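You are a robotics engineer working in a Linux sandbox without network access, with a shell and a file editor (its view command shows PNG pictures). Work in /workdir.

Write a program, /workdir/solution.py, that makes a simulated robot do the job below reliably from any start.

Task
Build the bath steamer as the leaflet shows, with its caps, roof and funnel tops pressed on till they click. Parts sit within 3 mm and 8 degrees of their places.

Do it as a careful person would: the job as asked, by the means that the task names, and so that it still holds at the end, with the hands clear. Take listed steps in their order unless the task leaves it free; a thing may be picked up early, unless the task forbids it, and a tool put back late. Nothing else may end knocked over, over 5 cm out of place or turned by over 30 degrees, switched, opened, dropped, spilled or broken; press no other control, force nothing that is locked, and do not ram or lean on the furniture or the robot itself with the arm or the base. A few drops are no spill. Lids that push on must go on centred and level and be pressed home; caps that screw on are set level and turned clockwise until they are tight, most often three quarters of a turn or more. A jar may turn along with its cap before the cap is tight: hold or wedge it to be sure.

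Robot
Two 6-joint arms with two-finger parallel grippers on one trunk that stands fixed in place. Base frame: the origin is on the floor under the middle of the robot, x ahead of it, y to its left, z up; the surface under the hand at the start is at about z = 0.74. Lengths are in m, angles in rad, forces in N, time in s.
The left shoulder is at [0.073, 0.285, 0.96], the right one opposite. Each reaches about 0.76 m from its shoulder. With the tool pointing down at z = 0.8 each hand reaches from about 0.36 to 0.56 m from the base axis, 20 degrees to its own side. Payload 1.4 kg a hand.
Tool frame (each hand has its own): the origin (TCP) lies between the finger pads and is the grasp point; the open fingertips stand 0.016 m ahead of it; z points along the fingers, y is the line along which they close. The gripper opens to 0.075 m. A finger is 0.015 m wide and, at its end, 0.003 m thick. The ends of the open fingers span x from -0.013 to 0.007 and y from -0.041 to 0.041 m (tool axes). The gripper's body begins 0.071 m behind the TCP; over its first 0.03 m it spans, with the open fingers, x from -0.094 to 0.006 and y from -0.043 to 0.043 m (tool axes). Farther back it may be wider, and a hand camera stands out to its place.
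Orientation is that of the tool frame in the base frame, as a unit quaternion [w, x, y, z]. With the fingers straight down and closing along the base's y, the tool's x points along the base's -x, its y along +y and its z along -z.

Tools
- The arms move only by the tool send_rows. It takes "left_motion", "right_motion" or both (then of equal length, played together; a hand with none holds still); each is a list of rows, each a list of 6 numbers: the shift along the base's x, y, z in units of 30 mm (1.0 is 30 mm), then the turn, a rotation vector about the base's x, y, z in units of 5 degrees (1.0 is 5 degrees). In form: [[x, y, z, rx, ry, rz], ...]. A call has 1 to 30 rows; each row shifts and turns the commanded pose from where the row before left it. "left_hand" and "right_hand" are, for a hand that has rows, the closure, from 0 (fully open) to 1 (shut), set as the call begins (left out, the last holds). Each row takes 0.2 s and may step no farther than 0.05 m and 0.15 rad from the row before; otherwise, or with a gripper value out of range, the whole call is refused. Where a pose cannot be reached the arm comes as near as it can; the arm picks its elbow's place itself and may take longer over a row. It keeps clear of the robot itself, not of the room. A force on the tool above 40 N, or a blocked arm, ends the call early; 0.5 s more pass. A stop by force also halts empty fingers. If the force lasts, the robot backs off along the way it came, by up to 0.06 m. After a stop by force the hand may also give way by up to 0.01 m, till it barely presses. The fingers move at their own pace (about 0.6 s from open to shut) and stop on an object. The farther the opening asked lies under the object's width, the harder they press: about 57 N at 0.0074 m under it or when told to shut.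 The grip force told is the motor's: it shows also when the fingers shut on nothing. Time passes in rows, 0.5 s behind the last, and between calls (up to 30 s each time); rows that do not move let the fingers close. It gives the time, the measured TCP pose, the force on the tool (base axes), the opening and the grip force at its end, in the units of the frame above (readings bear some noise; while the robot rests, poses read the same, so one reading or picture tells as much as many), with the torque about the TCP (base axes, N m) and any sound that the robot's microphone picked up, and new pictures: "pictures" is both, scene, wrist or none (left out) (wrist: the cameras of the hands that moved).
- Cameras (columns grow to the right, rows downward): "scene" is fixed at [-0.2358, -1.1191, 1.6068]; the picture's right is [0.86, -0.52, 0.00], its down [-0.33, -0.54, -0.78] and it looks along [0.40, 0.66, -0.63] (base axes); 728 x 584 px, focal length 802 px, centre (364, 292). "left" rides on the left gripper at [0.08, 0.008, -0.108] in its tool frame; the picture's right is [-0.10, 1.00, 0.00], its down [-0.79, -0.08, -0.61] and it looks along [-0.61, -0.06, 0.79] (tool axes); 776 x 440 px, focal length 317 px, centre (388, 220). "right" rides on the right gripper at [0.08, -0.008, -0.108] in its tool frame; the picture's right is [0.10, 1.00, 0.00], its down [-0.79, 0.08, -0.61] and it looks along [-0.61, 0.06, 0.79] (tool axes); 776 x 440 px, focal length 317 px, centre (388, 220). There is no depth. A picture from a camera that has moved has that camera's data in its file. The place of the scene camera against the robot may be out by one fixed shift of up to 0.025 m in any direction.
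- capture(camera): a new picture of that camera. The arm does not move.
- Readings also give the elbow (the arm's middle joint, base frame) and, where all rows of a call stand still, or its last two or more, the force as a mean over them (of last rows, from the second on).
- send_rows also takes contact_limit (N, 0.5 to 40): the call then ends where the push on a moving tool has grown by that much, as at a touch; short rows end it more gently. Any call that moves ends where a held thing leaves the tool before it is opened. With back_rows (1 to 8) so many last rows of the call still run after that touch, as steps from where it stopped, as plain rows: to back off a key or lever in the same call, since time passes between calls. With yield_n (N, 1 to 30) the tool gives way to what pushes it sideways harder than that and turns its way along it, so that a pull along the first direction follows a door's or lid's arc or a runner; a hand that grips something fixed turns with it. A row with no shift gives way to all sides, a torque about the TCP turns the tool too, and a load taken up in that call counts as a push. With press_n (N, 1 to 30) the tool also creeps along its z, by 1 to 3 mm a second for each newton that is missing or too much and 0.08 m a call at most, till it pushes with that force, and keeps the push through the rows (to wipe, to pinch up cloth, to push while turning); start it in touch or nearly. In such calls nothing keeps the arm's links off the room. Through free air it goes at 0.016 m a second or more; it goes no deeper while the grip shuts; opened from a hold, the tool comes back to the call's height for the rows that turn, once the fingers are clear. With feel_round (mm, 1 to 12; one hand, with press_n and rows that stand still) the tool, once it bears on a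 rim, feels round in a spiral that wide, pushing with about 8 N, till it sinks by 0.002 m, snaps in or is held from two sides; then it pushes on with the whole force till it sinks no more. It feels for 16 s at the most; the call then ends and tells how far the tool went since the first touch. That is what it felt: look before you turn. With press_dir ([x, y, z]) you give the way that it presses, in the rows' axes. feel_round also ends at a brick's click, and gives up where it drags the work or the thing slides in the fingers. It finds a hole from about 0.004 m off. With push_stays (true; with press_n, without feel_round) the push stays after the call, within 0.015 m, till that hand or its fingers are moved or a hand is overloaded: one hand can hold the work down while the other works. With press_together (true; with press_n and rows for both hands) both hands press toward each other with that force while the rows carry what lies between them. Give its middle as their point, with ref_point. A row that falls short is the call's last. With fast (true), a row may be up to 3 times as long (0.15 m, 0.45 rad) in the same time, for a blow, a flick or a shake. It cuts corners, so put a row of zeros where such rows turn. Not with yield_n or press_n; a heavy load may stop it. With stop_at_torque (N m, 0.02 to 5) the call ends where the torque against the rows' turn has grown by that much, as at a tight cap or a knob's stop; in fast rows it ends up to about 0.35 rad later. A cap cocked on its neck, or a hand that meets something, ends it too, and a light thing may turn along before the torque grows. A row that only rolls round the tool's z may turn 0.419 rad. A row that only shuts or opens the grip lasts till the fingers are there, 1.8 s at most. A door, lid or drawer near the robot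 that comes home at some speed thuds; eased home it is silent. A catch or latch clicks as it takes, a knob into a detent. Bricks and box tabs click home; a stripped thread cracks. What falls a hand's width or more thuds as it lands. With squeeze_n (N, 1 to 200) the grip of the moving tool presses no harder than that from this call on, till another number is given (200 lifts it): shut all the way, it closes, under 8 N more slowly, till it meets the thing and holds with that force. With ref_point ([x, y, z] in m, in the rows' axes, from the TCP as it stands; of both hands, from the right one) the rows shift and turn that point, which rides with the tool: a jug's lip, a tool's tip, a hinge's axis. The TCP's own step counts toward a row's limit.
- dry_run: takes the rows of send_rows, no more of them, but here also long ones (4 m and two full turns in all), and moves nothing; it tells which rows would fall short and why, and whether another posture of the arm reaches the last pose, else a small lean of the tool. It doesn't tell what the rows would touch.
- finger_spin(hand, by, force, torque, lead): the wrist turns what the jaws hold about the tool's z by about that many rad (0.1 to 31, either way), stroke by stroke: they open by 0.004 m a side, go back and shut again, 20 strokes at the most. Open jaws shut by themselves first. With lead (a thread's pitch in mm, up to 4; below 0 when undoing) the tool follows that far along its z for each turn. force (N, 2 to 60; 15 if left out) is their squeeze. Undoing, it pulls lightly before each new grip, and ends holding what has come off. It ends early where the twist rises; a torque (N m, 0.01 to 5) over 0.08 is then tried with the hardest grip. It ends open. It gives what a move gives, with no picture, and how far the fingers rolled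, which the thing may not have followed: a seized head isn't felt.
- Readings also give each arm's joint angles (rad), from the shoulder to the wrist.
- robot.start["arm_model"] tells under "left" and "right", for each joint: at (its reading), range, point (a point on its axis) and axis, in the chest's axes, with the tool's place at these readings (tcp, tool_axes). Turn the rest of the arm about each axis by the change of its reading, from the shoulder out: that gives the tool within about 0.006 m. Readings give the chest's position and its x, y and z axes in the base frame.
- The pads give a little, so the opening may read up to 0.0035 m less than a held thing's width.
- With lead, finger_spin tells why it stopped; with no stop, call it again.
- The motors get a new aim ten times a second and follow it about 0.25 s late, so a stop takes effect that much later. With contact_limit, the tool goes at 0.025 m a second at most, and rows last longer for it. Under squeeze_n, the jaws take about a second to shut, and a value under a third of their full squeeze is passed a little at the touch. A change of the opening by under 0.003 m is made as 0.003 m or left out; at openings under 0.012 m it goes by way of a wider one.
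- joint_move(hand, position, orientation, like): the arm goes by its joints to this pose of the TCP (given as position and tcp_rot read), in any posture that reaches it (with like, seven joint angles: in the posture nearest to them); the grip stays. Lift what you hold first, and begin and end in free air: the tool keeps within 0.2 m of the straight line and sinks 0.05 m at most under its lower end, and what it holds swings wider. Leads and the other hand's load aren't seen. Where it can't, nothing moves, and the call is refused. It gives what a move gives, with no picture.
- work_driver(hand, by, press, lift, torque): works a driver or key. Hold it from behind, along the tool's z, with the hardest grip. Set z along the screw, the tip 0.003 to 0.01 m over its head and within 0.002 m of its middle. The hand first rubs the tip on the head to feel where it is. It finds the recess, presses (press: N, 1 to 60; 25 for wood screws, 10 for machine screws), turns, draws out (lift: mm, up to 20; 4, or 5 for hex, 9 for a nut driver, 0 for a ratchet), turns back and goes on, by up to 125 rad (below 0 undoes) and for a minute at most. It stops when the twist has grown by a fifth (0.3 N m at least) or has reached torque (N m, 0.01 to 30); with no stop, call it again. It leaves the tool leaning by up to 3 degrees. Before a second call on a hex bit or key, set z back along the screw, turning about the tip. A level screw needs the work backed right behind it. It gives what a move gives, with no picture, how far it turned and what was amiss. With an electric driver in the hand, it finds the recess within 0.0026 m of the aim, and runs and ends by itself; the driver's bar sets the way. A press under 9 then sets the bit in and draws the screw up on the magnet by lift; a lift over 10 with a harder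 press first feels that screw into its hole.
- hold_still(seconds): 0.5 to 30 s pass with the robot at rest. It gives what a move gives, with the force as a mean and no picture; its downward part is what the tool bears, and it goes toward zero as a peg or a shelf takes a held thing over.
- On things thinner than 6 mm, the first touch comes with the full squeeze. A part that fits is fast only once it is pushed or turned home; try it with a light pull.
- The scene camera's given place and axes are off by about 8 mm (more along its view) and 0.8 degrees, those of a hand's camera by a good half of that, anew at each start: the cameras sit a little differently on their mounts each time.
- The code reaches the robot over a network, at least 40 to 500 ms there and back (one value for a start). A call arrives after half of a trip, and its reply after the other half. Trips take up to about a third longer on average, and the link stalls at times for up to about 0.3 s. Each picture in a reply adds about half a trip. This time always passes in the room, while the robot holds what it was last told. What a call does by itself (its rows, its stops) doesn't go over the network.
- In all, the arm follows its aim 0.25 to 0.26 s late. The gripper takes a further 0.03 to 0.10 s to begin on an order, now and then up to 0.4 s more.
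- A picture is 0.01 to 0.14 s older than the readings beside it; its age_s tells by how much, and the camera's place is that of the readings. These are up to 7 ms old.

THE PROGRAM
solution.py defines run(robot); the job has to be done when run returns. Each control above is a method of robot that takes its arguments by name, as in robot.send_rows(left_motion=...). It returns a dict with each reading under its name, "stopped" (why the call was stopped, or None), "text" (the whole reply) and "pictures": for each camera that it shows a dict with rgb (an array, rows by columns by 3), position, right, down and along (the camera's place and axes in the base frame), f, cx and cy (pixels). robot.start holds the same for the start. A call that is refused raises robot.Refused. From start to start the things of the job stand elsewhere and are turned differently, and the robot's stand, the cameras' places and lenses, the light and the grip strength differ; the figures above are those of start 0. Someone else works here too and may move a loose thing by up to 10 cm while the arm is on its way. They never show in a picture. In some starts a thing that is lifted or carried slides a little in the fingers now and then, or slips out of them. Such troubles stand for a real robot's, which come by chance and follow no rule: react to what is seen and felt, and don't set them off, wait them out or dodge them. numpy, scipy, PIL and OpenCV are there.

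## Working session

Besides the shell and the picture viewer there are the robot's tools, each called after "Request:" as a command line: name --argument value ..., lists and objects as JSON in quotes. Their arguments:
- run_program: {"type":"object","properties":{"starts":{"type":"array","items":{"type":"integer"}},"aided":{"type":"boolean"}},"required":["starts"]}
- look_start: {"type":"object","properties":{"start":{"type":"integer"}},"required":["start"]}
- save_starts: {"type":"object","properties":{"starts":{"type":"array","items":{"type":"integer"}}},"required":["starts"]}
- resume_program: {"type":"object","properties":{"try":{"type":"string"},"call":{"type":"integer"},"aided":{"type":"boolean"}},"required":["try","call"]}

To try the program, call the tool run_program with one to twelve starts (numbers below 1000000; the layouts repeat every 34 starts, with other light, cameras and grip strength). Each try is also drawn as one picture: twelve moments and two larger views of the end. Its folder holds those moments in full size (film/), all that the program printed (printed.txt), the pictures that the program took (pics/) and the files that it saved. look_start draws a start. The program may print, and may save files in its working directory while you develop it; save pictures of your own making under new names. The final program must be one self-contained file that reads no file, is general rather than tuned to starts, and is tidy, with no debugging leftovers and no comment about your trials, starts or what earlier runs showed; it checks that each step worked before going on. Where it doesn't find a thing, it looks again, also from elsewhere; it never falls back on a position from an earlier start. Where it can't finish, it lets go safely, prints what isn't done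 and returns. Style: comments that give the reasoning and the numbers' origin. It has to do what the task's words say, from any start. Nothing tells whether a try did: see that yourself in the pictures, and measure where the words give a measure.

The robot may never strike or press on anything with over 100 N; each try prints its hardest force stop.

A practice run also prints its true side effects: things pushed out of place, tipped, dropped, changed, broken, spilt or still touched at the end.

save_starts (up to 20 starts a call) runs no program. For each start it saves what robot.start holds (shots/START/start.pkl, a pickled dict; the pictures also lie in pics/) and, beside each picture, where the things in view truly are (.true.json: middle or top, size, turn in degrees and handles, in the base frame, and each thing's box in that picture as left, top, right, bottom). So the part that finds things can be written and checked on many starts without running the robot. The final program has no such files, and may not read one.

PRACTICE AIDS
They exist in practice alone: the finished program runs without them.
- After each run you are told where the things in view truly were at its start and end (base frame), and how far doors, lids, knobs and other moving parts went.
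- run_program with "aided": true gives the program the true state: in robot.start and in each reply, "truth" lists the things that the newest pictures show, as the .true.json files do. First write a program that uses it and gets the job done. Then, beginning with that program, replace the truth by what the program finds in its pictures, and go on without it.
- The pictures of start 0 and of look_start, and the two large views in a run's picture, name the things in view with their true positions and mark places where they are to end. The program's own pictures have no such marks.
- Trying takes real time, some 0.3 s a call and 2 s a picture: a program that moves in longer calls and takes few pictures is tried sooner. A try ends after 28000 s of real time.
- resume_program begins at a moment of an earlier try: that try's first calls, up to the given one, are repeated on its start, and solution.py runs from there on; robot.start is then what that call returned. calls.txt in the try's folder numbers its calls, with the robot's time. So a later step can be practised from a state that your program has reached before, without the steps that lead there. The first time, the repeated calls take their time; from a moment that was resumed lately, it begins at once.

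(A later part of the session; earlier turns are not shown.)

```bash
cd /workdir && cat build.py && cat src/a_geom.py src/b_models.py
```

```text
import glob,sys,re
# usage: build.py [final | extra.py]
arg=sys.argv[1] if len(sys.argv)>1 else None
s=''.join(open(f).read() for f in sorted(glob.glob('/workdir/src/[a-x]_*.py')))
if arg=='final': s=''.join(l for l in s.splitlines(True) if '#DEV' not in l)
else:
    s+=open('/workdir/src/y_dev.py').read()
    if arg: s+=open(arg).read()
compile(s,'solution.py','exec')
open('/workdir/solution.py','w').write(s); print(len(s.splitlines()),'lines')
import collections
import contextlib
import functools
import itertools

import cv2
import numpy as np
from scipy.spatial import ConvexHull
from scipy.spatial.transform import Rotation

MM = 1e-3
DEG = np.pi / 180
TABLE_Z = 0.74
UP = np.array([0.0, 0.0, 1.0])
inv = np.linalg.inv
norm = np.linalg.norm


# ---------------------------------------------------------------- poses (4 x 4)

def pose(position=(0, 0, 0), rotation=None):
    out = np.eye(4)
    out[:3, 3] = position
    if rotation is not None:
        out[:3, :3] = rotation
    return out


def rot(vector):
    return cv2.Rodrigues(np.array(vector, float))[0]


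def rotvec(rotation):
    return Rotation.from_matrix(rotation[:3, :3]).as_rotvec()


def upright(x, y, yaw=0.0, z=TABLE_Z):
    return pose((x, y, z), rot(UP * yaw))


def yaw_of(frame):
    return np.arctan2(frame[1, 0], frame[0, 0])


def apply(frame, points):
    return np.asarray(points) @ frame[:3, :3].T + frame[:3, 3]


def nudged(frame, step):
    """The frame shifted by step[:3] and turned about its own origin by step[3:]."""
    return pose(frame[:3, 3] + step[:3], rot(step[3:]) @ frame[:3, :3])


def gap(frame, origin):
    """The step that nudges origin onto frame."""
    return np.r_[frame[:3, 3] - origin[:3, 3], rotvec(frame[:3, :3] @ origin[:3, :3].T)]


def shifted(frame, vector):
    return pose(frame[:3, 3] + vector, frame[:3, :3])


def wrap(angle, period=2 * np.pi):
    return (angle + period / 2) % period - period / 2


# ---------------------------------------------------------------- shapes

TABLE, RED, BLUE, YELLOW, GREEN, WHITE, BLACK, ORANGE, TAN, GREY = range(10)


class Solid:
    """A convex piece of one colour, from its corners in mm. A thin 'hollow'
    solid stands for the dark mouth of a hole; a 'vague' one hides what lies
    behind it but is too rough a likeness to measure by."""

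    def __init__(self, corners, colour, hollow=False, vague=False):
        self.corners = np.asarray(corners, float) * MM
        self.colour, self.hollow, self.vague = colour, hollow, vague
        hull = ConvexHull(self.corners)
        faces = hull.equations
        self.planes = faces[np.unique(faces.round(4), axis=0, return_index=True)[1]]
        edges = [(*np.delete(hull.simplices[i], k), i, j)
                 for i, near in enumerate(hull.neighbors) for k, j in enumerate(near)
                 if j > i and faces[i, :3] @ faces[j, :3] < 0.99999]
        # Edges are cut into short pieces, so that those outside a picture can be left out.
        pieces = [(ends, faces[[i, j]]) for a, b, i, j in edges for ends in itertools.pairwise(
            np.linspace(*self.corners[[a, b]], 2 + int(norm(self.corners[a] - self.corners[b]) / (12 * MM))))]
        self.edges, self.sides = map(np.array, zip(*pieces))
        self.sharp = (self.sides[:, 0, :3] * self.sides[:, 1, :3]).sum(1) < np.cos(60 * DEG)
        self.centre = (self.corners.min(0) + self.corners.max(0)) / 2
        self.radius = norm(self.corners - self.centre, axis=1).max()


def lathe(profile, x=0.0, y=0.0, sides=28):
    """Corners of an upright round body from its (radius, height) profile."""
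    turn = np.arange(sides) * 2 * np.pi / sides
    grow = 1 + (np.pi / sides) ** 2 / 3      # gives the polygon the circle's mean radius
    return np.array([(x + grow * r * np.cos(a), y + grow * r * np.sin(a), z)
                     for r, z in profile for a in turn])


def box(xs, ys, zs):
    return np.array(list(itertools.product(xs, ys, zs)), float)


def rounded(corners, radius):
    """Corners of a body grown by a radius, which rounds its edges."""
    ball = box(*[(-1, 0, 1)] * 3)
    ball = ball[ball.any(1)]
    ball *= 1.03 * radius / norm(ball, axis=1)[:, None]
    return (np.asarray(corners, float)[:, None] + ball).reshape(-1, 3)


def cast(bodies, eye, rays):
    """First hit of each ray on (solids, pose) bodies: depth in ray lengths,
    running number of the solid (-1 for none), its colour and its normal."""
    depth = np.full(len(rays), np.inf)
    which = np.full(len(rays), -1)
    colour = np.full(len(rays), TABLE)
    normal = np.tile(UP, (len(rays), 1))
    lengths = (rays ** 2).sum(1)
    number = itertools.count()
    for solids, frame in bodies:
        start, ways = apply(inv(frame), eye), rays @ frame[:3, :3]
        for solid, index in zip(solids, number):
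            to_centre = solid.centre - start
            near = np.flatnonzero(to_centre @ to_centre - (ways @ to_centre) ** 2 / lengths
                                  < solid.radius ** 2)
            if not len(near):
                continue
            slope = ways[near] @ solid.planes[:, :3].T + 1e-12
            reach = -(solid.planes[:, :3] @ start + solid.planes[:, 3]) / slope
            entry = np.where(slope < 0, reach, -np.inf)
            first = entry.max(1)
            hit = (first < np.where(slope > 0, reach, np.inf).min(1)) & (0 < first) & (first < depth[near])
            near = near[hit]
            depth[near], which[near], colour[near] = first[hit], index, solid.colour
            normal[near] = 0 if solid.hollow else solid.planes[entry[hit].argmax(1), :3] @ frame[:3, :3].T
    return depth, which, colour, normal


# ---------------------------------------------------------------- the kit
# All sizes are in mm and were measured by fitting these shapes to close-up
# pictures. A part's origin is the middle of its foot (the wheel's, of its axle;
# the deck's, between its holes), and x points to the bow.

MAIN_DECK = 36.0
PINS, PIN_TOP = (-53.1, -3.1), 132.8                    # aft, fore
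POST_X, POST_Y, POST_TOP = -151.2, 38.0, 52.9
SOCKETS, SOCKET_TOP = ((133.3, 0.0), (92.1, 23.0), (92.1, -23.0)), 45.1    # bow, port, starboard
AFT_STUD, FORE_STUD = (-63.1, 6.1, 26.9), (67.0, 7.9, 19.5)               # x, radius, top


def mouth(radius, z, colour, x=0.0, y=0.0):
    return Solid(lathe([(radius, z - 0.1), (radius, z + 0.1)], x, y), colour, hollow=True)


def hull_shape():
    side = np.array([(-116.9, 48.6), (77.2, 48.6), (111.8, 41.7), (141.3, 26.0), (162.8, 5.4)])
    plan = np.r_[side, side * (1, -1)]
    solids = [Solid(rounded([(x, y, z) for x, y in plan for z in (32.0, MAIN_DECK - 1.2)], 1.2), TAN),
              Solid([(x, y, 30.8) for x, y in plan] + [(0.93 * x - 4, 0.85 * y, 0) for x, y in plan],
                    BLUE, vague=True)]
    for s in (-1, 1):
        solids.append(Solid(rounded(box((-161.8, -115.1), (s * 28.4, s * 47.7), (20.2, 28.3)), 2), BLUE))
        for k in (-1, 1):      # the two prongs of a post, with a slot of 7 mm between
            solids.append(Solid([(POST_X + k * r * np.cos(a), s * POST_Y + r * np.sin(a), z)
                                 for r, z in ((7.9, 30.3), (7.9, POST_TOP - 1), (6.9, POST_TOP))
                                 for a in np.linspace(-1, 1, 11) * np.arccos(3.5 / r)], BLUE))
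    for x in PINS:
        solids.append(Solid(lathe([(3.9, MAIN_DECK), (3.9, PIN_TOP - 2), (2.4, PIN_TOP)], x), WHITE))
    for x, y in SOCKETS:
        solids += [Solid(lathe([(13.7, MAIN_DECK), (13.7, SOCKET_TOP)], x, y), TAN),
                   mouth(10.6, SOCKET_TOP, TAN, x, y)]
    return solids


def wheel_shape():
    solids = [Solid(box((3, 27.5), (-20, 20), (-1, 1)) @ rot((0, (k + 0.5) * np.pi / 4, 0)), RED)
              for k in range(8)]
    for radius, start, end, colour in ((18.9, 20, 22.1, RED), (4.3, 22.1, 28.9, YELLOW), (2.8, 28.9, 44.8, YELLOW)):
        solids += [Solid(lathe([(radius, s * start), (radius, s * end)])[:, [0, 2, 1]], colour) for s in (-1, 1)]
    return solids


def slab_shape(ends, half_width, height, hole, colour, studs=()):
    return ([Solid(box(ends, (-half_width, half_width), (0, height)), colour)]
            + [mouth(hole, z, colour, x) for x in (-25, 25) for z in (0, height)]
            + [Solid(lathe([(r, height), (r, top - 1.5), (r - 1.5, top)], x), colour) for x, r, top in studs])


def ring_shape(colour):
    return [Solid(lathe([(12.3, 0), (12.3, 15.3), (11.8, 15.8)]), colour),
            mouth(4.9, 15.8, colour), mouth(4.9, 0, colour)]


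def figure_shape(coat, hat):
    head = [(8.4 * np.cos(a), 35.5 + 8.4 * np.sin(a)) for a in np.linspace(-1, 0.7, 6)]
    return [Solid(lathe([(8.7, 0), (9.7, 1), (9.7, 23.4), (6.4, 29.8)]), coat), Solid(lathe(head), TAN),
            Solid(lathe([(7.4, 40.2), (9.4, 44.4), (9.4, 45.4), (5.6, 46.4)]), hat)]


SHAPES = {
    "hull": hull_shape(),
    "deck": slab_shape((-82.9, 89.9), 28.9, 8.6, 4.6, GREEN, (AFT_STUD, FORE_STUD)),
    "saloon": slab_shape((-80, 80), 26, 29.4, 4.4, WHITE),
    "wheel": wheel_shape(),
    "roof": [Solid(lathe([(20.9, 0), (20.9, 8.8), (12.5, 12.4), (3.1, 14)]), RED), mouth(14.5, 0, RED)],
    "wheelhouse": [Solid(lathe([(18, 0), (18, 27.7)]), YELLOW),
                   Solid(lathe([(13.9, 27.7), (13.9, 32.8), (12.4, 34.3)]), YELLOW), mouth(8.7, 0, YELLOW)],
    "mast": [Solid(lathe([(8.8, 0), (9.8, 1), (9.8, 24.1), (3.2, 29.5)]), WHITE),
             Solid(lathe([(3.2, 29.5), (3.2, 94.8), (1.7, 96.3)]), WHITE),
             Solid([(x, y, z) for x, z in ((-3.2, 73.3), (-3.2, 92.9), (-32.6, 83.1)) for y in (-0.5, 0.5)], RED)],
    "sailor": figure_shape(GREEN, YELLOW),
    "captain": figure_shape(BLACK, WHITE),
    "lifebuoy": [Solid(lathe([(11 + 4.7 * np.cos(a), 4.8 + 4.8 * np.sin(a))
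                              for a in np.linspace(-1.57, 1.57, 7)]), ORANGE)],
    "red ring": ring_shape(RED),
    "blue ring": ring_shape(BLUE),
    "white ring": ring_shape(WHITE),
    "funnel top": [Solid(lathe([(12.3, 0), (12.3, 13.2)]), BLACK), Solid(lathe([(14.4, 13.2), (14.4, 15.8)]), BLACK)],
    "cap": [Solid(lathe([(11.3, 0), (11.3, 9.6), (9.4, 11.5)]), YELLOW), mouth(8.5, 0, YELLOW)],
}
ROUND = set(SHAPES) - {"hull", "deck", "saloon", "wheel", "mast"}


# ---------------------------------------------------------------- the robot

SIDES = {"left": 1, "right": -1}
OPEN = 0.0755
# The hand cameras on their mounts as the robot's description gives them.
MOUNTS = {side: pose((0.0798, s * 0.0078, -0.1077), Rotation.from_matrix(
    [[-s * 0.0972, -0.7871, -0.6091], [0.9953, -s * 0.077, -s * 0.0594], [0, -0.612, 0.7909]]).as_matrix())
    for side, s in SIDES.items()}
# The fingers as their own camera sees them: (tool x, outward from the pad, tool z).
KNUCKLE = [(8, 0.3, -14), (-23.7, 0.3, -4.7), (6.2, 7.1, -12.6), (-27, 5, -14)]
TIP = KNUCKLE + [(4.8, 0, 15.6), (-6.2, 0, 15.5), (5.6, 2.5, 15.2), (-7, 1.6, 15), (5, 0, 11), (5, 3, 11)]
ROOTS = {1: KNUCKLE + [(12, 2.5, -70), (-70.9, 3.6, -56.9), (-61, 18, -66), (6.9, 22, -50.4), (2.8, 25.6, -67.4)],
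         -1: KNUCKLE + [(12, 1.7, -66), (-70.9, 3.6, -56.9), (-61, 18, -66), (5.4, 25.2, -61.6), (7, 23.7, -54.6)]}
SLIDES = {1: box((-20, 15), (-42, 24), (-90, -66)), -1: box((-40, 10), (0, 22), (-90, -68.5))}
FINGERS = {(side, s * k): [Solid(np.array(corners) * (1, s * k, 1), GREY, vague=vague) for corners, vague in (
    (TIP, False), (ROOTS[k], False), (SLIDES[k], True), (box((-96, -50), (2, 20), (-76, -64)), True))]
    for side, s in SIDES.items() for k in (1, -1)}
PALM = [Solid(box((-94, 6), (-45, 45), (-104, -72)), GREY, vague=True)]
# Wrist, camera and its stalk, from scene pictures. The camera itself sees none of them.
WRISTS = {side: [Solid(corners, GREY, vague=True) for corners in (
    lathe([(31, -104), (31, -215)], -44, sides=12), apply(mount, box((-14, 14), (-14, 14), (-24, 0)) * MM) / MM,
    box((-20, 80), (-12, 12), (-132, -114)))] for side, mount in MOUNTS.items()}
# The shelf that carries the arms, from hand pictures. It can hide the table's near edge.
SHELF = [Solid(box((-100, 178), (-410, 410), (815, 856)), GREY, vague=True)]

# Links and joint ranges of robot.start["arm_model"]. The elbow is straight at 0.24 rad
# and is kept away from that, where the arm loses a direction and friction reads as
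# a great force. The wrist is kept 0.1 rad from its stop, as its true angle is only estimated.
UPPER_ARM, FOREARM, WRIST_LINK, TOOL_LINK = 0.264, (-0.06, 0.0, 0.245), 0.074, (0.044, 0.0, 0.1663)
LOWEST = np.array([-2.58, -1.536, 0.5, -1.47, 0.035, -2.059])
HIGHEST = np.array([3.02, 2.059, 3.054, 1.47, 3.107, 2.059])


def gripper_bodies(side, opening, tool=np.eye(4)):
    return [(FINGERS[side, k], tool @ pose((0, k * opening / 2, 0))) for k in (1, -1)] + [(PALM, tool)]


def hand_bodies(side, opening, tool):
    return gripper_bodies(side, opening, tool) + [(WRISTS[side], tool)]


def shoulder(side):
    return np.array([0.06, 0.3 * SIDES[side], 0.96])


def chain(side, joints):
    """The tool's pose, and the place and axis of each joint."""
    s = -SIDES[side]
    links = (shoulder(side), (0.02, 0, 0), (0, 0, UPPER_ARM), FOREARM, (0, 0, WRIST_LINK), (0, 0, 0))
    axes = np.array([(0, 0, s), (0, 1, 0), (0, 1, 0), (0, 1, 0), (s, 0, 0), (0, 0, s)], float)
    frame, places = np.eye(4), np.zeros((6, 3))
    for i, angle in enumerate(joints - (0, 0, 0, 0, np.pi / 2, 0)):
        frame = frame @ pose(links[i], rot(axes[i] * angle))
        places[i], axes[i] = frame[:3, 3], frame[:3, :3] @ axes[i]
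    return frame @ pose(TOOL_LINK), places, axes


def joints_for(side, tools):
    """Joint angles for one tool pose or many. Beyond reach the elbow comes out
    straight, which is outside its allowed range."""
    s = -SIDES[side]
    x, y, z = np.moveaxis(tools[..., :3, 3] - tools[..., :3, :3] @ TOOL_LINK - shoulder(side), -1, 0)
    swing = np.arctan2(y, x)
    cos, sin = np.cos(swing)[..., None], np.sin(swing)[..., None]
    ahead = cos * tools[..., 0, :3] + sin * tools[..., 1, :3]
    aside = cos * tools[..., 1, :3] - sin * tools[..., 0, :3]
    pitch = np.arctan2(ahead[..., 2], tools[..., 2, 2]) % (2 * np.pi)
    out, up = np.hypot(x, y) - 0.02 - WRIST_LINK * np.sin(pitch), z - WRIST_LINK * np.cos(pitch)
    fore = norm(FOREARM)
    bend = np.arccos(np.clip((out ** 2 + up ** 2 - UPPER_ARM ** 2 - fore ** 2) / (2 * UPPER_ARM * fore), -1, 1))
    lean = np.arctan2(out, up) - np.arctan2(fore * np.sin(bend), UPPER_ARM + fore * np.cos(bend))
    elbow = bend - np.arctan2(FOREARM[0], FOREARM[2])
    return np.stack([s * swing, lean, elbow, pitch - lean - elbow, np.arccos(np.clip(s * aside[..., 2], -1, 1)),
                     s * np.arctan2(aside[..., 0], aside[..., 1])], -1)


def hand_pose(position, heading, tilt):
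    """Fingers down, closing level, and then tilted forward toward the heading."""
    return pose(position, rot(UP * heading) @ rot((0, np.pi - tilt, 0)))
```

```bash
cd /workdir && cat src/c_view.py
```

```text
# ---------------------------------------------------------------- pictures

# Colours as log(R/G), log(B/G) and log brightness, each less the table's, which
# takes out exposure and cast. Per colour, measured on the parts: the mean, the
# direction (degrees) in which light and shade spread its tint, and the spread
# along that direction, across it and in brightness.
PAINTS = np.array([
    (0.00, 0.00, -0.05, -70, 0.035, 0.014, 0.25),      # TABLE
    (0.64, -0.08, -0.52, -5, 0.130, 0.060, 0.30),      # RED
    (-0.17, 0.33, -0.40, -52, 0.090, 0.035, 0.28),     # BLUE
    (0.16, -0.60, -0.15, -83, 0.130, 0.035, 0.25),     # YELLOW
    (-0.29, -0.31, -0.32, 42, 0.080, 0.040, 0.25),     # GREEN
    (0.07, 0.02, 0.12, -70, 0.045, 0.018, 0.20),       # WHITE
    (0.08, -0.03, -0.85, -70, 0.045, 0.025, 0.17),     # BLACK
    (0.42, -0.36, -0.22, -62, 0.100, 0.035, 0.25),     # ORANGE
    (0.17, -0.14, 0.03, -55, 0.040, 0.018, 0.20),      # TAN
    (0.09, -0.02, -0.60, -70, 0.045, 0.020, 0.20)])    # GREY
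GAMMA = 2.2
# The table as a grid of 1 cm cells.
CELL, CORNER, GRID = 0.01, np.array([-0.2, -1.0]), (130, 180)
CELLS = box(*(CORNER[i] + CELL * np.arange(GRID[i]) for i in (0, 1)), [TABLE_Z])


def cell_of(points):
    return tuple(((points[..., :2] - CORNER) / CELL).round().astype(int).clip(0, np.subtract(GRID, 1)).T)


def tints(rgb):
    red, green, blue = np.moveaxis(np.log(rgb + 10), -1, 0)
    return np.stack([red - green, blue - green, (red + green + blue) / 3], -1)


class View:
    """One picture with the pose of its camera (x right, y down, z along).
    tables gathers the table's tint in all of that camera's pictures."""

    def __init__(self, picture, frame, tables):
        self.frame, self.f = frame, picture["f"]
        self.centre = np.array([picture["cx"], picture["cy"]]) - 0.5
        # A lens blurs in linear light, so only there does an edge stay in its place.
        self.light = cv2.GaussianBlur((picture["rgb"].astype(np.float32) / 255) ** GAMMA, (0, 0), 0.8)
        self.rgb = 255 * self.light ** (1 / GAMMA)
        self.size = np.array(self.rgb.shape[1::-1])
        # A camera's cast is steady to about 0.01; a tint far off that is something else's, such as a glaring deck's.
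        tables.append(self.table_tint())
        usual = np.median(tables, 0)
        self.table = tables[-1] if norm((tables[-1] - usual)[:2]) < 0.045 else usual
        self.colours = self.odds(self.rgb)
        self.tabletop = np.ones(GRID, np.uint8)

    def rays(self, pixels):
        flat = (np.reshape(pixels, (-1, 2)) - self.centre) / self.f
        return np.c_[flat, np.ones(len(flat))] @ self.frame[:3, :3].T

    def local(self, points):
        return (points - self.frame[:3, 3]) @ self.frame[:3, :3]

    def project(self, points):
        local = self.local(points)
        return local[..., :2] / np.maximum(local[..., 2:], 5 * MM) * self.f + self.centre

    def ground(self, pixels, z=TABLE_Z):
        rays, eye = self.rays(pixels), self.frame[:3, 3]
        return eye + rays * ((z - eye[2]) / np.minimum(rays[:, 2], -1e-3))[:, None]

    def shows(self, pixels, margin=0):
        return ((pixels >= margin) & (pixels <= self.size - 1 - margin)).all(-1)

    def table_tint(self):
        """The commonest tint on the table's plane, greener ones counting for more."""
        pixels = box(range(0, self.size[0], 4), range(0, self.size[1], 4), [0])[:, :2].astype(int)
        spots = self.ground(pixels)
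        tint = tints(self.rgb[pixels[:, 1], pixels[:, 0]])
        pink = tint[:, 0] + 0.35 * tint[:, 1]
        weight = np.exp(-pink / 0.035) * (pink > -0.17) * np.exp(2 * tint[:, 2])
        weight *= 0.01 + ((abs(spots[:, 0] - 0.5) < 0.3) & (abs(spots[:, 1] + 0.15) < 0.6))
        counts, reds, blues = np.histogram2d(*tint[:, :2].T, 80, [(-0.4, 0.4), (-0.5, 0.3)], weights=weight)
        i, j = np.unravel_index(cv2.GaussianBlur(counts, (0, 0), 1.5).argmax(), counts.shape)
        return np.median(tint[np.hypot(tint[:, 0] - reds[i] - 0.005, tint[:, 1] - blues[j] - 0.005) < 0.04], 0)

    def odds(self, rgb):
        """For each RGB value the probability of each colour."""
        tint = (tints(rgb) - self.table)[..., None, :] - PAINTS[:, :3].astype(np.float32)
        cos, sin = np.cos(PAINTS[:, 3] * DEG), np.sin(PAINTS[:, 3] * DEG)
        far = (((tint[..., 0] * cos + tint[..., 1] * sin) / PAINTS[:, 4]) ** 2
               + ((tint[..., 1] * cos - tint[..., 0] * sin) / PAINTS[:, 5]) ** 2
               + (tint[..., 2] / PAINTS[:, 6]) ** 2)
        like = (1 + far / 6) ** -4 / PAINTS[:, 4:].prod(1) ** 0.5
        like /= like.sum(-1, keepdims=True)
        like[..., BLACK] = like[..., GREY] = like[..., BLACK] + like[..., GREY]    # too alike to tell
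        return like.astype(np.float32)

    def outline(self, bodies, others, spacing=3.0):
        """Points on the edges of the bodies that this camera should see."""
        eye = self.frame[:3, 3]
        found, number = [], itertools.count()
        for solids, frame in bodies:
            start = apply(inv(frame), eye)
            for solid, index in zip(solids, number):
                facing = solid.sides[..., :3] @ start + solid.sides[..., 3] > 0
                ends = apply(frame, solid.edges[(facing[:, 0] != facing[:, 1]) | (facing.all(1) & solid.sharp)])
                ends = ends[(self.local(ends)[..., 2] > 0.015).all(1) & self.shows(self.project(ends)).any(1)]
                if solid.vague or not len(ends):
                    continue
                seen = self.project(ends)
                way = seen[:, 1] - seen[:, 0]
                length = norm(way, axis=1) + 1e-9
                run = np.cumsum(length)
                marks = np.arange(spacing / 2, run[-1], max(spacing, run[-1] / 400))
                on = np.searchsorted(run, marks)
                share = ((run[on] - marks) / length[on])[:, None]
                across = way[on, ::-1] * (1, -1) / length[on, None]
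                inside = self.project(apply(frame, solid.corners.mean(0)))
                across *= np.sign(((seen[on, 0] - inside) * across).sum(1) + 1e-9)[:, None]
                found.append(np.c_[ends[on, 0] * share + ends[on, 1] * (1 - share), across, np.full(len(on), index)])
        found = np.concatenate(found) if found else np.zeros((0, 6))
        found = found[self.shows(self.project(found[:, :3]), 4)]
        points, across, index = found[:, :3], found[:, 3:5], found[:, 5]
        probes = self.project(points) + across * np.array([-2.0, -0.7, 0.7, 2.5])[:, None, None]
        depth, which, colour, normal = (a.reshape(4, len(points), *a.shape[1:]) for a in
                                        cast(list(bodies) + list(others), eye, self.rays(probes)))
        # Beyond the table there are walls and the leaflet, all of them pale.
        colour[(colour == TABLE) & (self.tabletop[cell_of(self.ground(probes[3]))] == 0)] = WHITE
        bare = (which[1] == index) & ((depth[2] > self.local(points)[:, 2] - 2 * MM) | (which[2] == index))
        # Where one colour meets itself, only shading shows the edge: tops are
        # brighter than walls, and walls brighter than holes.
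        light = normal[..., 2] + normal.any(-1)
        same = colour[1] == colour[2]
        dark = np.isin(colour[1:3], (BLACK, GREY)).all(0)
        keep = (bare & ~dark & (colour[0] == colour[1]) & (colour[2] == colour[3])
                & (~same | ((abs(light[1] - light[2]) > 0.6) & (which[2] >= 0))))
        return points[keep], across[keep], colour[1, keep], colour[2, keep], np.sign(light[2] - light[1])[keep]

    def trace(self, outline, reach):
        """Where the picture shows each outline point's edge, and how surely (0 to 1)."""
        points, across, inner, outer, brighter = outline
        steps = np.arange(-reach - 3, reach + 3.1, 0.5)
        start = self.project(points)
        line = (start[:, None] + steps[:, None] * across[:, None]).astype(np.float32)
        aside = (across[:, None, ::-1] * (1, -1)).astype(np.float32)
        light = sum(cv2.remap(self.light, line + k * aside, None, cv2.INTER_CUBIC,
                              borderMode=cv2.BORDER_REPLICATE) for k in (-1, 0, 1)).clip(0.003) / 3
        rgb = 255 * light ** (1 / GAMMA)
        rows = np.arange(len(points))
        odds = self.odds(rgb)
        odds[..., ORANGE] += odds[..., WHITE]      # the lifebuoy has white bands
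        odds[..., WHITE] += 0.7 * odds[..., GREY]  # and white looks grey in deep shade
        own, other = odds[rows, :, inner], odds[rows, :, outer]
        same = (inner == outer)[:, None]
        change = (light[:, 2:] - light[:, :-2])[:, 4:-4]
        grey = change.mean(2)
        # Brightness counts little beside tint, as shadows change it too.
        contrast = np.where(same, (0.5 * grey * brighter[:, None]).clip(0),
                            np.hypot(norm(change - grey[..., None], axis=2), 0.5 * grey))
        before, peak, after = contrast[:, :-2], contrast[:, 1:-1], contrast[:, 2:]
        within = (own[:, :-12] + own[:, 2:-10]) / 2
        beyond = (other[:, 12:] + other[:, 10:-2]) / 2
        fits = np.where(same, 0.6 * beyond * within.clip(0.4), within * (0.75 * beyond + 0.25 * (1 - own[:, 12:])))
        # Glare and shade can change a colour past knowing, but the step across
        # the edge still goes the right way.
        tint = tints(rgb) * (1, 1, 0.35)
        step, due = tint[:, 11:-1] - tint[:, 1:-11], (PAINTS[outer] - PAINTS[inner])[:, None, :3] * (1, 1, 0.35)
        agrees = (step * due).sum(2) / (norm(step, axis=2) * norm(due, axis=2) + 1e-3)
        fits = np.maximum(fits, 0.5 * agrees.clip(0) ** 2)
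        levels = peak * (rgb.mean(2) / light.mean(2))[:, 6:-6] / GAMMA
        sure = np.sqrt(fits.clip(0)) * levels ** 2 / (levels ** 2 + 4) * ((peak >= before) & (peak > after))
        best = (sure * levels ** 0.25 * np.exp(-0.5 * (steps[6:-6] / reach) ** 2)).argmax(1)
        before, peak, after = before[rows, best], peak[rows, best], after[rows, best]
        offset = steps[6 + best] + 0.25 * ((after - before) / (2 * peak - before - after + 1e-9)).clip(-1, 1)
        return start + across * offset[:, None], sure[rows, best] * (sure[rows, best] > 0.15)

    def support(self, bodies, others):
        """The number of outline points that the picture bears out, less what chance gives."""
        outline = self.outline(bodies, others)
        if not len(outline[0]):
            return 0.0
        seen, sure = self.trace(outline, 2)
        return (sure * (norm(seen - self.project(outline[0]), axis=1) < 1.3) - 0.25).sum()

    def pennant(self, frame, others):
        """The turn about its pole that lays a mast's pennant on the picture's red;
        0 unless that explains 25 pixels more than now, and twice as many."""
        yaws, cell = np.arange(0, 360, 4) * DEG, 2.0
        cloth = box(np.arange(-32, -5, cell), [0], np.arange(74, 93, cell)) * MM
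        cloth = cloth[(cloth @ SHAPES["mast"][2].planes[:, :3].T + SHAPES["mast"][2].planes[:, 3]).max(1) < 0]
        frames = frame @ np.array([upright(0, 0, yaw, 0) for yaw in yaws])
        points, eye = np.array([apply(turned, cloth) for turned in frames]), self.frame[:3, 3]
        depth, _, behind, _ = cast(others + [(SHAPES["mast"][:2], frame)], eye, (points - eye).reshape(-1, 3))
        pixels, away = self.project(points), self.local(points)[..., 2].clip(0.02)
        telling = ((depth > 1) & (behind != RED)).reshape(len(yaws), -1) & self.shows(pixels)
        area = abs(((points - eye) * frames[:, None, :3, 1]).sum(2)) * (cell * MM * self.f) ** 2 / away ** 3
        red = cv2.remap(self.colours[..., RED], pixels.astype(np.float32), None, cv2.INTER_LINEAR)
        score = ((red - 0.35) * area * telling).sum(1) * (telling.mean(1) > 0.6)
        return yaws[score.argmax()] * (score.max() > max(2 * score[0], score[0] + 25, 12))

    def slide(self, outline, span):
        """The shift in pixels that best lays an outline on the picture's colours."""
        points, across, inner, outer, _ = (a[outline[2] != outline[3]][::1 + len(a) // 300] for a in outline)
        steps = np.arange(-span, span + 1, 2)
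        shifts = box(steps, steps, [0])[:, :2]
        score = -0.05 * (norm(shifts, axis=1) / span) ** 2
        odds = []
        for side, colour in ((-2.5, inner), (3, outer), (3, inner)):
            at = (self.project(points) + side * across + shifts[:, None]).round().astype(int).clip(0, self.size - 1)
            odds.append(self.colours[at[..., 1], at[..., 0], colour])
        score += (odds[0] * (odds[1] + 0.5 * (1 - odds[2]))).sum(1) / max(len(points), 1)
        return shifts[score.argmax()]

    def fit(self, bodies, frame, others, prior, span=0, reaches=(6, 3, 2)):
        """Move the bodies, given in a frame, until their edges lie on the picture's.

        prior is the information matrix of that frame as given; span is how many
        pixels off it may be. Gives the new frame, the share of the outline that
        was found, the information that the picture itself holds, and the number
        of edge points that it bears out, less what chance gives.
        """
        now = frame
        for reach in ([None] if span else []) + list(reaches):
            outline = self.outline([(solids, now @ place) for solids, place in bodies], others)
            points, across = outline[:2]
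            if len(points) < 8:
                return Fit(frame, 0.0, np.zeros((6, 6)), 0)
            if reach is None:
                seen, sure = self.project(points) + self.slide(outline, span), np.full(len(points), 2 / len(points))
            else:
                seen, sure = self.trace(outline, reach)
            own = apply(inv(now), points)
            for slack in (np.inf,) * 3 if reach is None else np.geomspace(reach, max(0.5, reach / 6), 5):
                points = apply(now, own)
                miss = ((seen - self.project(points)) * across).sum(1)
                local = self.local(points)
                pull = np.c_[across, -(across * local[:, :2]).sum(1) / local[:, 2]] * self.f / local[:, 2:]
                pull = pull @ self.frame[:3, :3].T
                slopes = np.c_[pull, np.cross(points - now[:3, 3], pull)]
                # Each point counts as good to 1 px only, since neighbours err alike.
                weight = sure / (1 + (miss / slack) ** 2)
                info = slopes.T * weight @ slopes
                now = nudged(now, np.linalg.solve(info + prior, slopes.T * weight @ miss - prior @ gap(now, frame)))
        hits = sure / (1 + (miss / 1.3) ** 4)
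        plain = outline[2] != outline[3]
        self.last = (self.project(points), seen, sure, miss, across, outline)  #DEV
        return Fit(now, hits[plain].sum() / max(plain.sum(), 8), info, (hits - 0.3).sum())


Fit = collections.namedtuple("Fit", "frame share info support")


def belief(shift, turn, axes=np.eye(3)):
    """Information matrix from spreads in mm and degrees along the given axes."""
    spread = np.r_[np.ones(3) * shift * MM, np.ones(3) * turn * DEG]
    axes = np.kron(np.eye(2), axes)
    return axes / spread ** 2 @ axes.T
```

```bash
cd /workdir && cat src/d_world.py
```

```text
# ---------------------------------------------------------------- where things are

KIT = ("hull", "deck", "saloon", "wheel", "roof", "wheelhouse", "mast", "sailor", "captain", "lifebuoy",
       *2 * ("red ring", "blue ring", "white ring", "funnel top", "cap"))
SLABS = ("hull", "deck", "saloon")
FOUND, ABSENT = 0.5, 0.3       # share of its outline that a picture shows of a thing that is there, or isn't


def lever(arm):
    """Turns a rigid body's step at one point into its step at that point plus arm."""
    out = np.eye(6)
    out[:3, 3:] = np.cross(np.eye(3), arm).T
    return out


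class Thing:
    def __init__(self, kind, slot):
        self.kind, self.solids, self.slot = kind, SHAPES[kind], slot
        self.frame = None      # None while it is not found or is in a hand
        self.seat = None       # its step in the leaflet, once it is on the steamer
        self.berth = None      # and then its pose in the hull's frame
        self.last = None       # where it was when it went missing
        self.doubts = 0        # pictures in a row that should have shown it and didn't
        self.glimpses = 0      # pictures that showed it since, but too poorly to go by
        self.searches = 0      # made for it in vain
        self.askew = False     # whether it may lean on something
        self.votes = 0.0       # for its lying this way round

    def __repr__(self):
        return self.kind


class World:
    """A Kalman filter over the poses of all things and the errors of both arms.

    An arm's readings are off by degrees, but repeatably so. Its 24 numbers are
    offsets of its joints, of its base and of its tool, which leave about 0.5 mm
    and 0.2 degrees unexplained, and that rest, which fades as the arm moves on.
    """
    ARM_SPREAD = np.r_[np.array([1.2, 1.2, 1.2, 2.0, 2.0, 3.0]) * DEG,
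                       [8 * MM] * 3, [0.8 * DEG] * 3, [2.5 * MM] * 3, [0.3 * DEG] * 3,
                       [0.7 * MM] * 3, [0.2 * DEG] * 3]
    PIVOT = (0.27, 0.0, 0.0)       # from the shoulder to where the readings err least

    def __init__(self):
        self.slots = {"left": slice(0, 24), "right": slice(24, 48)}
        self.errors = {side: np.zeros(24) for side in SIDES}
        self.looked = {side: np.eye(4) for side in SIDES}
        self.tables = {side: [] for side in SIDES}
        self.things = [Thing(kind, slice(48 + 6 * i, 54 + 6 * i)) for i, kind in enumerate(KIT)]
        self.hull = self.things[0]
        self.failed = []       # (side, tool pose) of tries that went wrong
        self.start_over()

    def start_over(self):
        """Keep the estimates but forget how sure they were."""
        self.spread = np.diag(np.r_[self.ARM_SPREAD, self.ARM_SPREAD, np.zeros(6 * len(KIT))] ** 2)
        self.bare = np.zeros(len(CELLS), bool)
        for thing in self.known():
            self.put(thing, thing.frame)

    def known(self, but=None):
        return [thing for thing in self.things if thing.frame is not None and thing is not but]

    def bodies(self, but=None):
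        return [(thing.solids, thing.frame) for thing in self.known(but)]

    def steamer(self):
        return [thing for thing in self.known() if thing.seat or thing is self.hull]

    def tabletop(self, clouds=()):
        """The cells where bare table was seen or these points lie, and gaps of up to 12 cm between them."""
        table = cv2.morphologyEx(np.uint8(self.bare.reshape(GRID)), cv2.MORPH_OPEN, np.ones((3, 3)))
        for points in clouds:
            table[cell_of(points)] = 1
        return cv2.morphologyEx(table, cv2.MORPH_CLOSE, np.ones((13, 13)))

    def offsets(self, side):
        """An arm's errors as joint angles, a pose before the arm and a pose behind it."""
        joints, base, own, rest = self.errors[side].reshape(4, 6)
        pivot = pose(shoulder(side) + self.PIVOT)
        return joints, nudged(pivot, base) @ inv(pivot), nudged(pose(), own + rest)

    def tool(self, side, read):
        """The true pose of a tool that reads so, and its slopes by the arm's errors."""
        joints, before, behind = self.offsets(side)
        tool, places, axes = chain(side, joints_for(side, read) + joints)
        own = np.kron(np.eye(2), tool[:3, :3])
        return before @ tool @ behind, np.c_[np.c_[np.cross(axes, tool[:3, 3] - places), axes].T,
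                                             lever(tool[:3, 3] - shoulder(side) - self.PIVOT), own, own]

    def joints(self, side, tools):
        """What the joints read when the tool truly has these poses."""
        joints, before, behind = self.offsets(side)
        return joints_for(side, inv(before) @ tools @ inv(behind)) - joints

    def leeway(self, side, tools):
        """How far, in rad, the tightest joint is from the end of its range, as read or in truth."""
        joints = np.array([self.joints(side, tools), joints_for(side, tools)])
        return np.minimum(joints - LOWEST, HIGHEST - joints).min((0, -1))

    def reading(self, side, tool):
        return chain(side, self.joints(side, tool))[0]

    def put(self, thing, frame):
        """Set a thing's pose anew, or with None take it off the map. The hull takes its parts along."""
        thing.frame, thing.doubts, thing.votes = frame, 0, 0.0
        self.spread[thing.slot] = self.spread[:, thing.slot] = 0
        if frame is not None and thing.seat:
            follows = lever(frame[:3, 3] - self.hull.frame[:3, 3])
            self.spread[thing.slot] = follows @ self.spread[self.hull.slot]
            self.spread[:, thing.slot] = self.spread[:, self.hull.slot] @ follows.T
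        if frame is not None:
            self.spread[thing.slot, thing.slot] += inv(freedom(thing))
        for part in self.things:
            if part.seat and thing is self.hull:
                self.put(part, None if frame is None else frame @ part.berth)

    def lose(self, thing):
        log("lost", thing)  #DEV
        thing.last = thing.frame
        self.put(thing, None)

    def loosen(self, things, prior):
        """Allow that these things have moved as one body."""
        ways = np.zeros((len(self.spread), 6))
        for thing in things:
            ways[thing.slot] = lever(thing.frame[:3, 3] - things[0].frame[:3, 3])
        self.spread += ways @ inv(prior) @ ways.T

    def arrive(self, side, read):
        step = gap(read, self.looked[side])
        kept = 0.97 * np.exp(-norm(step[:3]) / 0.15 - norm(step[3:]) / 0.5)
        rest = slice(self.slots[side].stop - 6, self.slots[side].stop)
        self.looked[side] = read
        self.errors[side][-6:] *= kept
        self.spread[rest] *= kept
        self.spread[:, rest] *= kept
        self.distrust(side, np.sqrt(1 - kept ** 2))

    def distrust(self, side, times):
        rest = slice(self.slots[side].stop - 6, self.slots[side].stop)
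        self.spread[rest, rest] += np.diag((times * self.ARM_SPREAD[-6:]) ** 2)

    def update(self, slopes, info, pull):
        """Take in a measurement of slopes @ state, given in information form."""
        shared = self.spread @ slopes.T
        # No fit is truer than the shapes are, about 0.15 mm.
        gain = shared @ inv(np.eye(6) + info @ (slopes @ shared + inv(belief(0.15, 0.1))))
        step = gain @ pull
        self.spread -= gain @ info @ shared.T
        self.spread = (self.spread + self.spread.T) / 2
        for side in SIDES:
            self.errors[side] += step[self.slots[side]]
        for thing in self.known():
            thing.frame = nudged(thing.frame, step[thing.slot])


def rests(kind):
    """The poses in which a part can lie on the table, its upright one first."""
    over, aside, along = rot((np.pi, 0, 0)), rot((np.pi / 2, 0, 0)), rot((0, np.pi / 2, 0))
    turns = {"deck": (), "hull": (), "wheel": (), "saloon": (aside,), **dict.fromkeys(("roof", "cap", "wheelhouse"), (over, along)),
             "funnel top": (over, along, rot((0, 81 * DEG, 0))),
             "mast": [along @ rot(UP * roll * DEG) for roll in (-100, -60, -20, 20, 60, 100)]}.get(kind, (along,))
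    corners = np.concatenate([solid.corners for solid in SHAPES[kind] if not solid.hollow])
    return [pose((0, 0, -(corners @ turn[2]).min()), turn) for turn in (np.eye(3), *turns)]


def freedom(thing):
    """What is known of a thing just from its being in its seat or on the table.
    The wheel and a lying mast also roll, and the mast may rest on its tip or not."""
    axle = thing.frame[:3, 1 if thing.kind == "wheel" else 2]
    rolls = thing.kind in ("wheel", "mast") and abs(axle[2]) < 0.5
    rocks = 10 if rolls and thing.kind == "mast" else 1
    axes = np.c_[np.cross(axle, UP), axle, UP] if rolls else np.eye(3)
    if thing.seat:
        return belief(0.6, (0.3, 8 if rolls else 0.3, 1 if thing.kind in ("wheel", *SLABS) else 5), axes)
    if thing.askew:
        return belief((30, 30, 6), 15)
    return belief((30, 30, 0.3 * rocks ** 0.5), (0.3 * rocks, 8 if rolls else 0.3, 15), axes)


class Look:
    """One picture from a hand, and what it tells about the world."""

    def __init__(self, world, side, picture, mount, opening):
        self.world, self.side, self.mount, self.opening = world, side, mount, opening
        axes = Rotation.from_matrix(np.c_[picture["right"], picture["down"], picture["along"]])
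        self.read = pose(picture["position"], axes.as_matrix()) @ inv(MOUNTS[side])
        world.arrive(side, self.read)
        self.view = View(picture, world.tool(side, self.read)[0] @ mount, world.tables[side])
        self.load, self.shares, self.seen = [], {}, set()
        self.aim()
        pixels = self.view.project(CELLS)
        shown = np.flatnonzero(self.view.shows(pixels) & (norm(self.view.local(CELLS), axis=1) < 0.75))
        table = cv2.erode(cv2.blur(self.view.colours[..., TABLE], (3, 3)), np.ones((3, 3)))
        world.bare[shown] |= table[tuple(pixels[shown, ::-1].round().astype(int).T)] > 0.7
        self.view.tabletop = world.tabletop()

    def aim(self):
        self.tool, self.slopes = self.world.tool(self.side, self.read)
        self.view.frame = self.tool @ self.mount

    def others(self, thing=None):
        return (gripper_bodies(self.side, self.opening, self.tool) + self.world.bodies(thing) + [(SHELF, np.eye(4))]
                + [(solids, self.tool @ place) for solids, place in self.load])

    def exposed(self, thing):
        """How much of a thing's outline (0 to 1) nothing should hide."""
        body = [(thing.solids, thing.frame)]
        corners = apply(thing.frame, np.concatenate([solid.corners for solid in thing.solids]))
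        within = self.view.shows(self.view.project(corners), 4).mean()
        if not within or norm(self.view.local(thing.frame[:3, 3])) > 0.6:
            return 0.0
        alone, among = (self.view.outline(body, others, 5.0) for others in ([], self.others(thing)))
        return within * len(among[0]) / max(len(alone[0]), 8)

    def relation(self, thing):
        """Slopes of a thing's pose against the camera by the filter's state."""
        slopes = np.zeros((6, len(self.world.spread)))
        slopes[:, thing.slot] = np.eye(6)
        slopes[:, self.world.slots[self.side]] = -lever(thing.frame[:3, 3] - self.tool[:3, 3]) @ self.slopes
        return slopes

    def match(self, thing, span=0, reaches=(5, 3, 2), again=True):
        """Fit a thing near where it is believed to be; gives the fit and its pull."""
        slopes = self.relation(thing)
        prior = inv(slopes @ self.world.spread @ slopes.T + inv(belief((3, 3, 0.3), (0.3, 0.3, 3))))
        fit = self.view.fit([(thing.solids, np.eye(4))], thing.frame, self.others(thing), prior, span, reaches)
        # The pole fits however the mast is turned, so its pennant is looked for all round.
        turn = again and thing.kind == "mast" and fit.share > ABSENT and self.view.pennant(fit.frame, self.others(thing))
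        if turn:
            log("TURNED", turn / DEG)  #DEV
            thing.frame = thing.frame @ upright(0, 0, turn + yaw_of(inv(thing.frame) @ fit.frame), 0)
            self.world.loosen([thing], belief(0.01, (0.01, 0.01, 10), thing.frame[:3, :3]))
            return self.match(thing, span, reaches, False)
        return fit, (fit.info + prior) @ gap(fit.frame, thing.frame)

    def accept(self, thing, fit, pull):
        slopes = self.relation(thing)
        step = gap(fit.frame, thing.frame)
        spread = slopes @ self.world.spread @ slopes.T + inv(belief(0.4, (0.5, 0.5, 30)))
        as_known, if_moved = (pull @ inv(fit.info + inv(spread + more)) @ pull for more in (0, inv(belief((9, 9, 0.1), 0.1))))
        if if_moved - as_known > 16:
            # Four spreads off: the thing has been shifted, or the arm errs more than usual here.
            self.world.loosen(self.world.steamer() if thing is self.world.hull else [thing], 10 * freedom(thing))
            self.world.distrust(self.side, norm(step[:3]) / (2 * MM))
            log("shifted", thing, step * K6)  #DEV
        self.world.update(slopes, fit.info, pull)
        self.seen.add(thing)
        thing.doubts = 0
        self.aim()

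    def tell_ends(self, deck, frame):
        """Only holes and studs tell the deck's ends apart, so every picture gets a vote."""
        turn = upright(2 * deck.solids[0].centre[0], 0, np.pi, 0)
        others = self.others(deck) + [(deck.solids[:1], frame)]
        deck.votes += np.subtract(*(self.view.support([(deck.solids[1:], f)], others) for f in (frame, frame @ turn)))
        log("deck votes", deck.votes)  #DEV
        if deck.votes < 0:
            deck.frame, deck.votes = deck.frame @ turn, -deck.votes

    def follow(self):
        """Measure every known thing that is in view."""
        for thing in self.world.known():
            exposed = self.exposed(thing)
            if exposed < (0.08 if thing.kind in SLABS else 0.4):
                continue
            fit, pull = self.match(thing)
            if fit.share < 0.7:
                fit, pull = max((fit, pull), self.match(thing, 24, (8, 5, 3, 2), False), key=lambda m: m[0].share)
            note(self, thing, fit, exposed)  #DEV
            self.shares[thing] = fit.share
            if fit.share > FOUND:
                self.accept(thing, fit, pull)
                if thing.kind == "deck" and not thing.seat:
                    self.tell_ends(thing, fit.frame)
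            elif (fit.share < ABSENT and fit.support < 0 and norm(self.view.local(thing.frame[:3, 3])) < 0.42
                  and exposed > (0.2 if thing is self.world.hull else 0.65)):
                thing.doubts += 1

    def best_share(self, things):
        """How well the best seen of these things was found; 1 if none of them could be in view."""
        return max((self.shares[thing] for thing in things if thing in self.shares), default=1)

    def unexplained(self, floors):
        """The pixels that show no known solid, other than these."""
        mask = np.ones(self.view.size[::-1], np.uint8)
        shapes = [(solid, apply(frame, solid.corners)) for solids, frame in self.others() for solid in solids]
        for solid, corners in sorted(shapes, key=lambda shape: shape[1][:, 2].max()):
            if self.view.local(corners)[:, 2].min() > 5 * MM:
                outline = cv2.convexHull(self.view.project(corners).round().astype(np.int32))
                cv2.fillConvexPoly(mask, outline, int(solid in floors))
        return cv2.erode(mask, np.ones((5, 5)))

    def patches(self, colours, free):
        """Convex outlines of the patches that these colours make. White bands cut the lifebuoy's orange in four."""
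        mask = np.uint8(self.view.colours[..., colours].sum(2) > 0.5) * free
        for operation, size in ((cv2.MORPH_OPEN, 3), (cv2.MORPH_CLOSE, 15 if ORANGE in colours else 5)):
            mask = cv2.morphologyEx(mask, operation, np.ones((size, size)))
        contours = cv2.findContours(mask, cv2.RETR_LIST, cv2.CHAIN_APPROX_SIMPLE)[0]
        return [cv2.convexHull(contour).astype(np.float32) for contour in contours]

    def floor_under(self, pixel, height):
        """The level on which something lies that is seen at this pixel, that high over its foot."""
        eye, ray = self.view.frame[:3, 3] - UP * height, self.view.rays(pixel)
        depth, _, _, normal = cast([(t.solids[:1], t.frame) for t in self.world.known() if t.kind in SLABS], eye, ray)
        return eye[2] + depth[0] * ray[0, 2] if depth[0] < np.inf and normal[0, 2] > 0.9 else TABLE_Z

    def guesses(self, kind, colours, free, fallen):
        """Poses in which a part would make one of the patches of these colours, best first."""
        view, found = self.view, []
        corners = np.concatenate([solid.corners for solid in SHAPES[kind] if solid.colour in colours])
        middle = (corners.min(0) + corners.max(0)) / 2
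        for patch in self.patches(colours, free):
            area, centre = moments(patch)
            local = view.local(view.ground(centre, TABLE_Z + 0.015)[0])
            width = np.sqrt(area) * local[2] / view.f
            if area < 60 or norm(local) > 0.55 or not 0.1 < width / np.ptp(corners, axis=0).max() < 1.6:
                continue
            for number, rest in enumerate(rests(kind)[:None if fallen else 1]):
                tries, height = [], apply(rest, middle)[2]
                floor = self.floor_under(centre, height) if fallen else TABLE_Z
                for yaw in np.arange(0, 1 if kind in ROUND and abs(rest[2, 2]) > 0.9 else 360, 10) * DEG:
                    frame = upright(*view.ground(centre, floor + height)[0, :2], yaw, floor) @ rest
                    for _ in range(3):
                        shape = cv2.convexHull(view.project(apply(frame, corners)).astype(np.float32))
                        own, own_centre = moments(shape)
                        frame = shifted(frame, np.subtract(*view.ground([centre, own_centre], floor + height)))
                    both = cv2.intersectConvexConvex(patch, shape)[0]
                    tries.append((both / (area + own - both), frame))
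                found += [(*t, number) for t in peaks(tries)[:4]]
        return sorted(found, key=lambda t: -t[0])[:8]

    def overlays(self, thing, free, tabletop):
        """Poses, near its last one if it has any, in which a long thing seen from above covers most of its
        colour and least of the table's. This also finds one that is half hidden or runs into the leaflet."""
        near, reach, lies = (self.tool, 0.3, 1) if thing.last is None else (thing.last, 0.12, None)
        solids = [solid for solid in thing.solids if solid.colour == thing.solids[0].colour]
        low, high = np.percentile(np.concatenate([solid.corners for solid in solids]), (0, 100), 0)
        cell = (high - low).max() / 60
        steps = np.arange(-reach - 40 * cell, reach + 40 * cell, cell)
        found = []
        for number, rest in enumerate(rests(thing.kind)[:lies]):
            level = TABLE_Z + apply(rest, solids[0].centre)[2]
            spots = box(*(near[i, 3] + steps for i in (0, 1)), [level]).reshape(len(steps), -1, 3)
            own, table = (cv2.remap(self.view.colours[..., colour] * free, self.view.project(spots).astype(np.float32),
                                    None, cv2.INTER_LINEAR) for colour in (solids[0].colour, TABLE))
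            tries, allowed = [], tabletop[cell_of(spots)].T
            for yaw in np.arange(0, 360, 5) * DEG:
                frame = upright(0, 0, yaw) @ rest
                frame[:2, 3] -= apply(frame, (low + high) / 2)[:2]
                plan = np.zeros((81, 81), np.float32)
                for solid in solids:
                    corners = apply(frame, solid.corners)[:, 1::-1] / cell + 40
                    cv2.fillConvexPoly(plan, cv2.convexHull(corners.round().astype(np.int32)), 1)
                rim = cv2.dilate(plan, np.ones((9, 9))) - plan
                right, bare, spilt, clear = (cv2.filter2D(colour, -1, part, borderType=cv2.BORDER_CONSTANT) / plan.sum()
                                             for part in (plan, rim) for colour in (own, table))
                good, bad = right * (1 + clear), bare + spilt
                at = np.unravel_index((good * allowed - bad).argmax(), own.shape)
                tries.append((good[at] / (good[at] + bad[at] + 0.15), shifted(frame, spots[at] * (1, 1, 0))))
            found += [(*t, number) for t in peaks(tries)[:2]]
        return found

    def discover(self, wanted, astray, least):
        """Look for missing things in whatever the known ones don't explain. One that has gone
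        astray may also have fallen over, and only a near and open view can tell how it lies."""
        world, self.view.tabletop = self.world, np.ones(GRID)
        for thing in wanted:
            dropped = astray and thing.last is not None and thing.kind not in SLABS      # perhaps onto a slab
            colours = [solid.colour for solid in thing.solids]
            floors = [SHAPES[kind][0] for kind in SLABS if dropped and SHAPES[kind][0].colour != colours[0]]
            free = self.unexplained(floors)
            table = world.tabletop([apply(frame, cloud(other.kind)) for other, frame in (
                (thing, thing.last), (world.hull, world.hull.frame)) if frame is not None])
            tries, guesses = [], self.guesses(thing.kind, colours[:1], free, astray)
            if thing.kind in ("sailor", "captain"):       # from above, the hat hides most of the coat
                guesses += self.guesses(thing.kind, colours, free, False)
            if thing.kind in (*SLABS, "mast") and least < 0.6:      # slow, so not on the first, strict pass
                guesses += self.overlays(thing, free, table)
            for overlap, frame, rest in guesses:
                if astray and table[cell_of(apply(frame, cloud(thing.kind)))].mean() < 0.5:
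                    continue
                world.put(thing, frame)
                fit, pull = self.match(thing, 0, (10, 6, 3, 2))
                if fit.share * overlap ** 0.5 > least:       # an upright part is likelier than a fallen one
                    tries.append((fit.support * fit.share * overlap * (0.8 if rest else 1), thing.frame, fit, pull))
                note(self, thing, fit, -overlap)  #DEV
                world.put(thing, None)
            if not tries:
                continue
            _, frame, fit, pull = max(tries, key=lambda t: t[0])
            world.put(thing, frame)
            if astray and thing.glimpses < 3 and (norm(self.view.local(frame[:3, 3])) > 0.37
                                                  or self.exposed(thing) < (0.5 if thing is world.hull else 0.85)):
                world.put(thing, None)
                thing.last, thing.glimpses = fit.frame, thing.glimpses + 1
                log("glimpse", thing, fit.share, frame[:3, 3] * 1e3, frame[2, 2])  #DEV
            else:
                thing.last, thing.glimpses = None, 0
                log("found", thing, fit.share, frame[:3, 3] * 1e3, frame[2, 2])  #DEV
                self.accept(thing, fit, pull)


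def peaks(tries):
    """Of (overlap, pose) pairs round a full turn, those that overlap well and better than their neighbours."""
    return sorted((t for i, t in enumerate(tries) if max(tries[i - 1][0], tries[(i + 1) % len(tries)][0], 0.55) <= t[0]),
                  key=lambda t: -t[0])


def moments(polygon):
    """Area and centre of a polygon."""
    m = cv2.moments(polygon)
    return m["m00"], np.array([m["m10"], m["m01"]]) / (m["m00"] + 1e-9)
```

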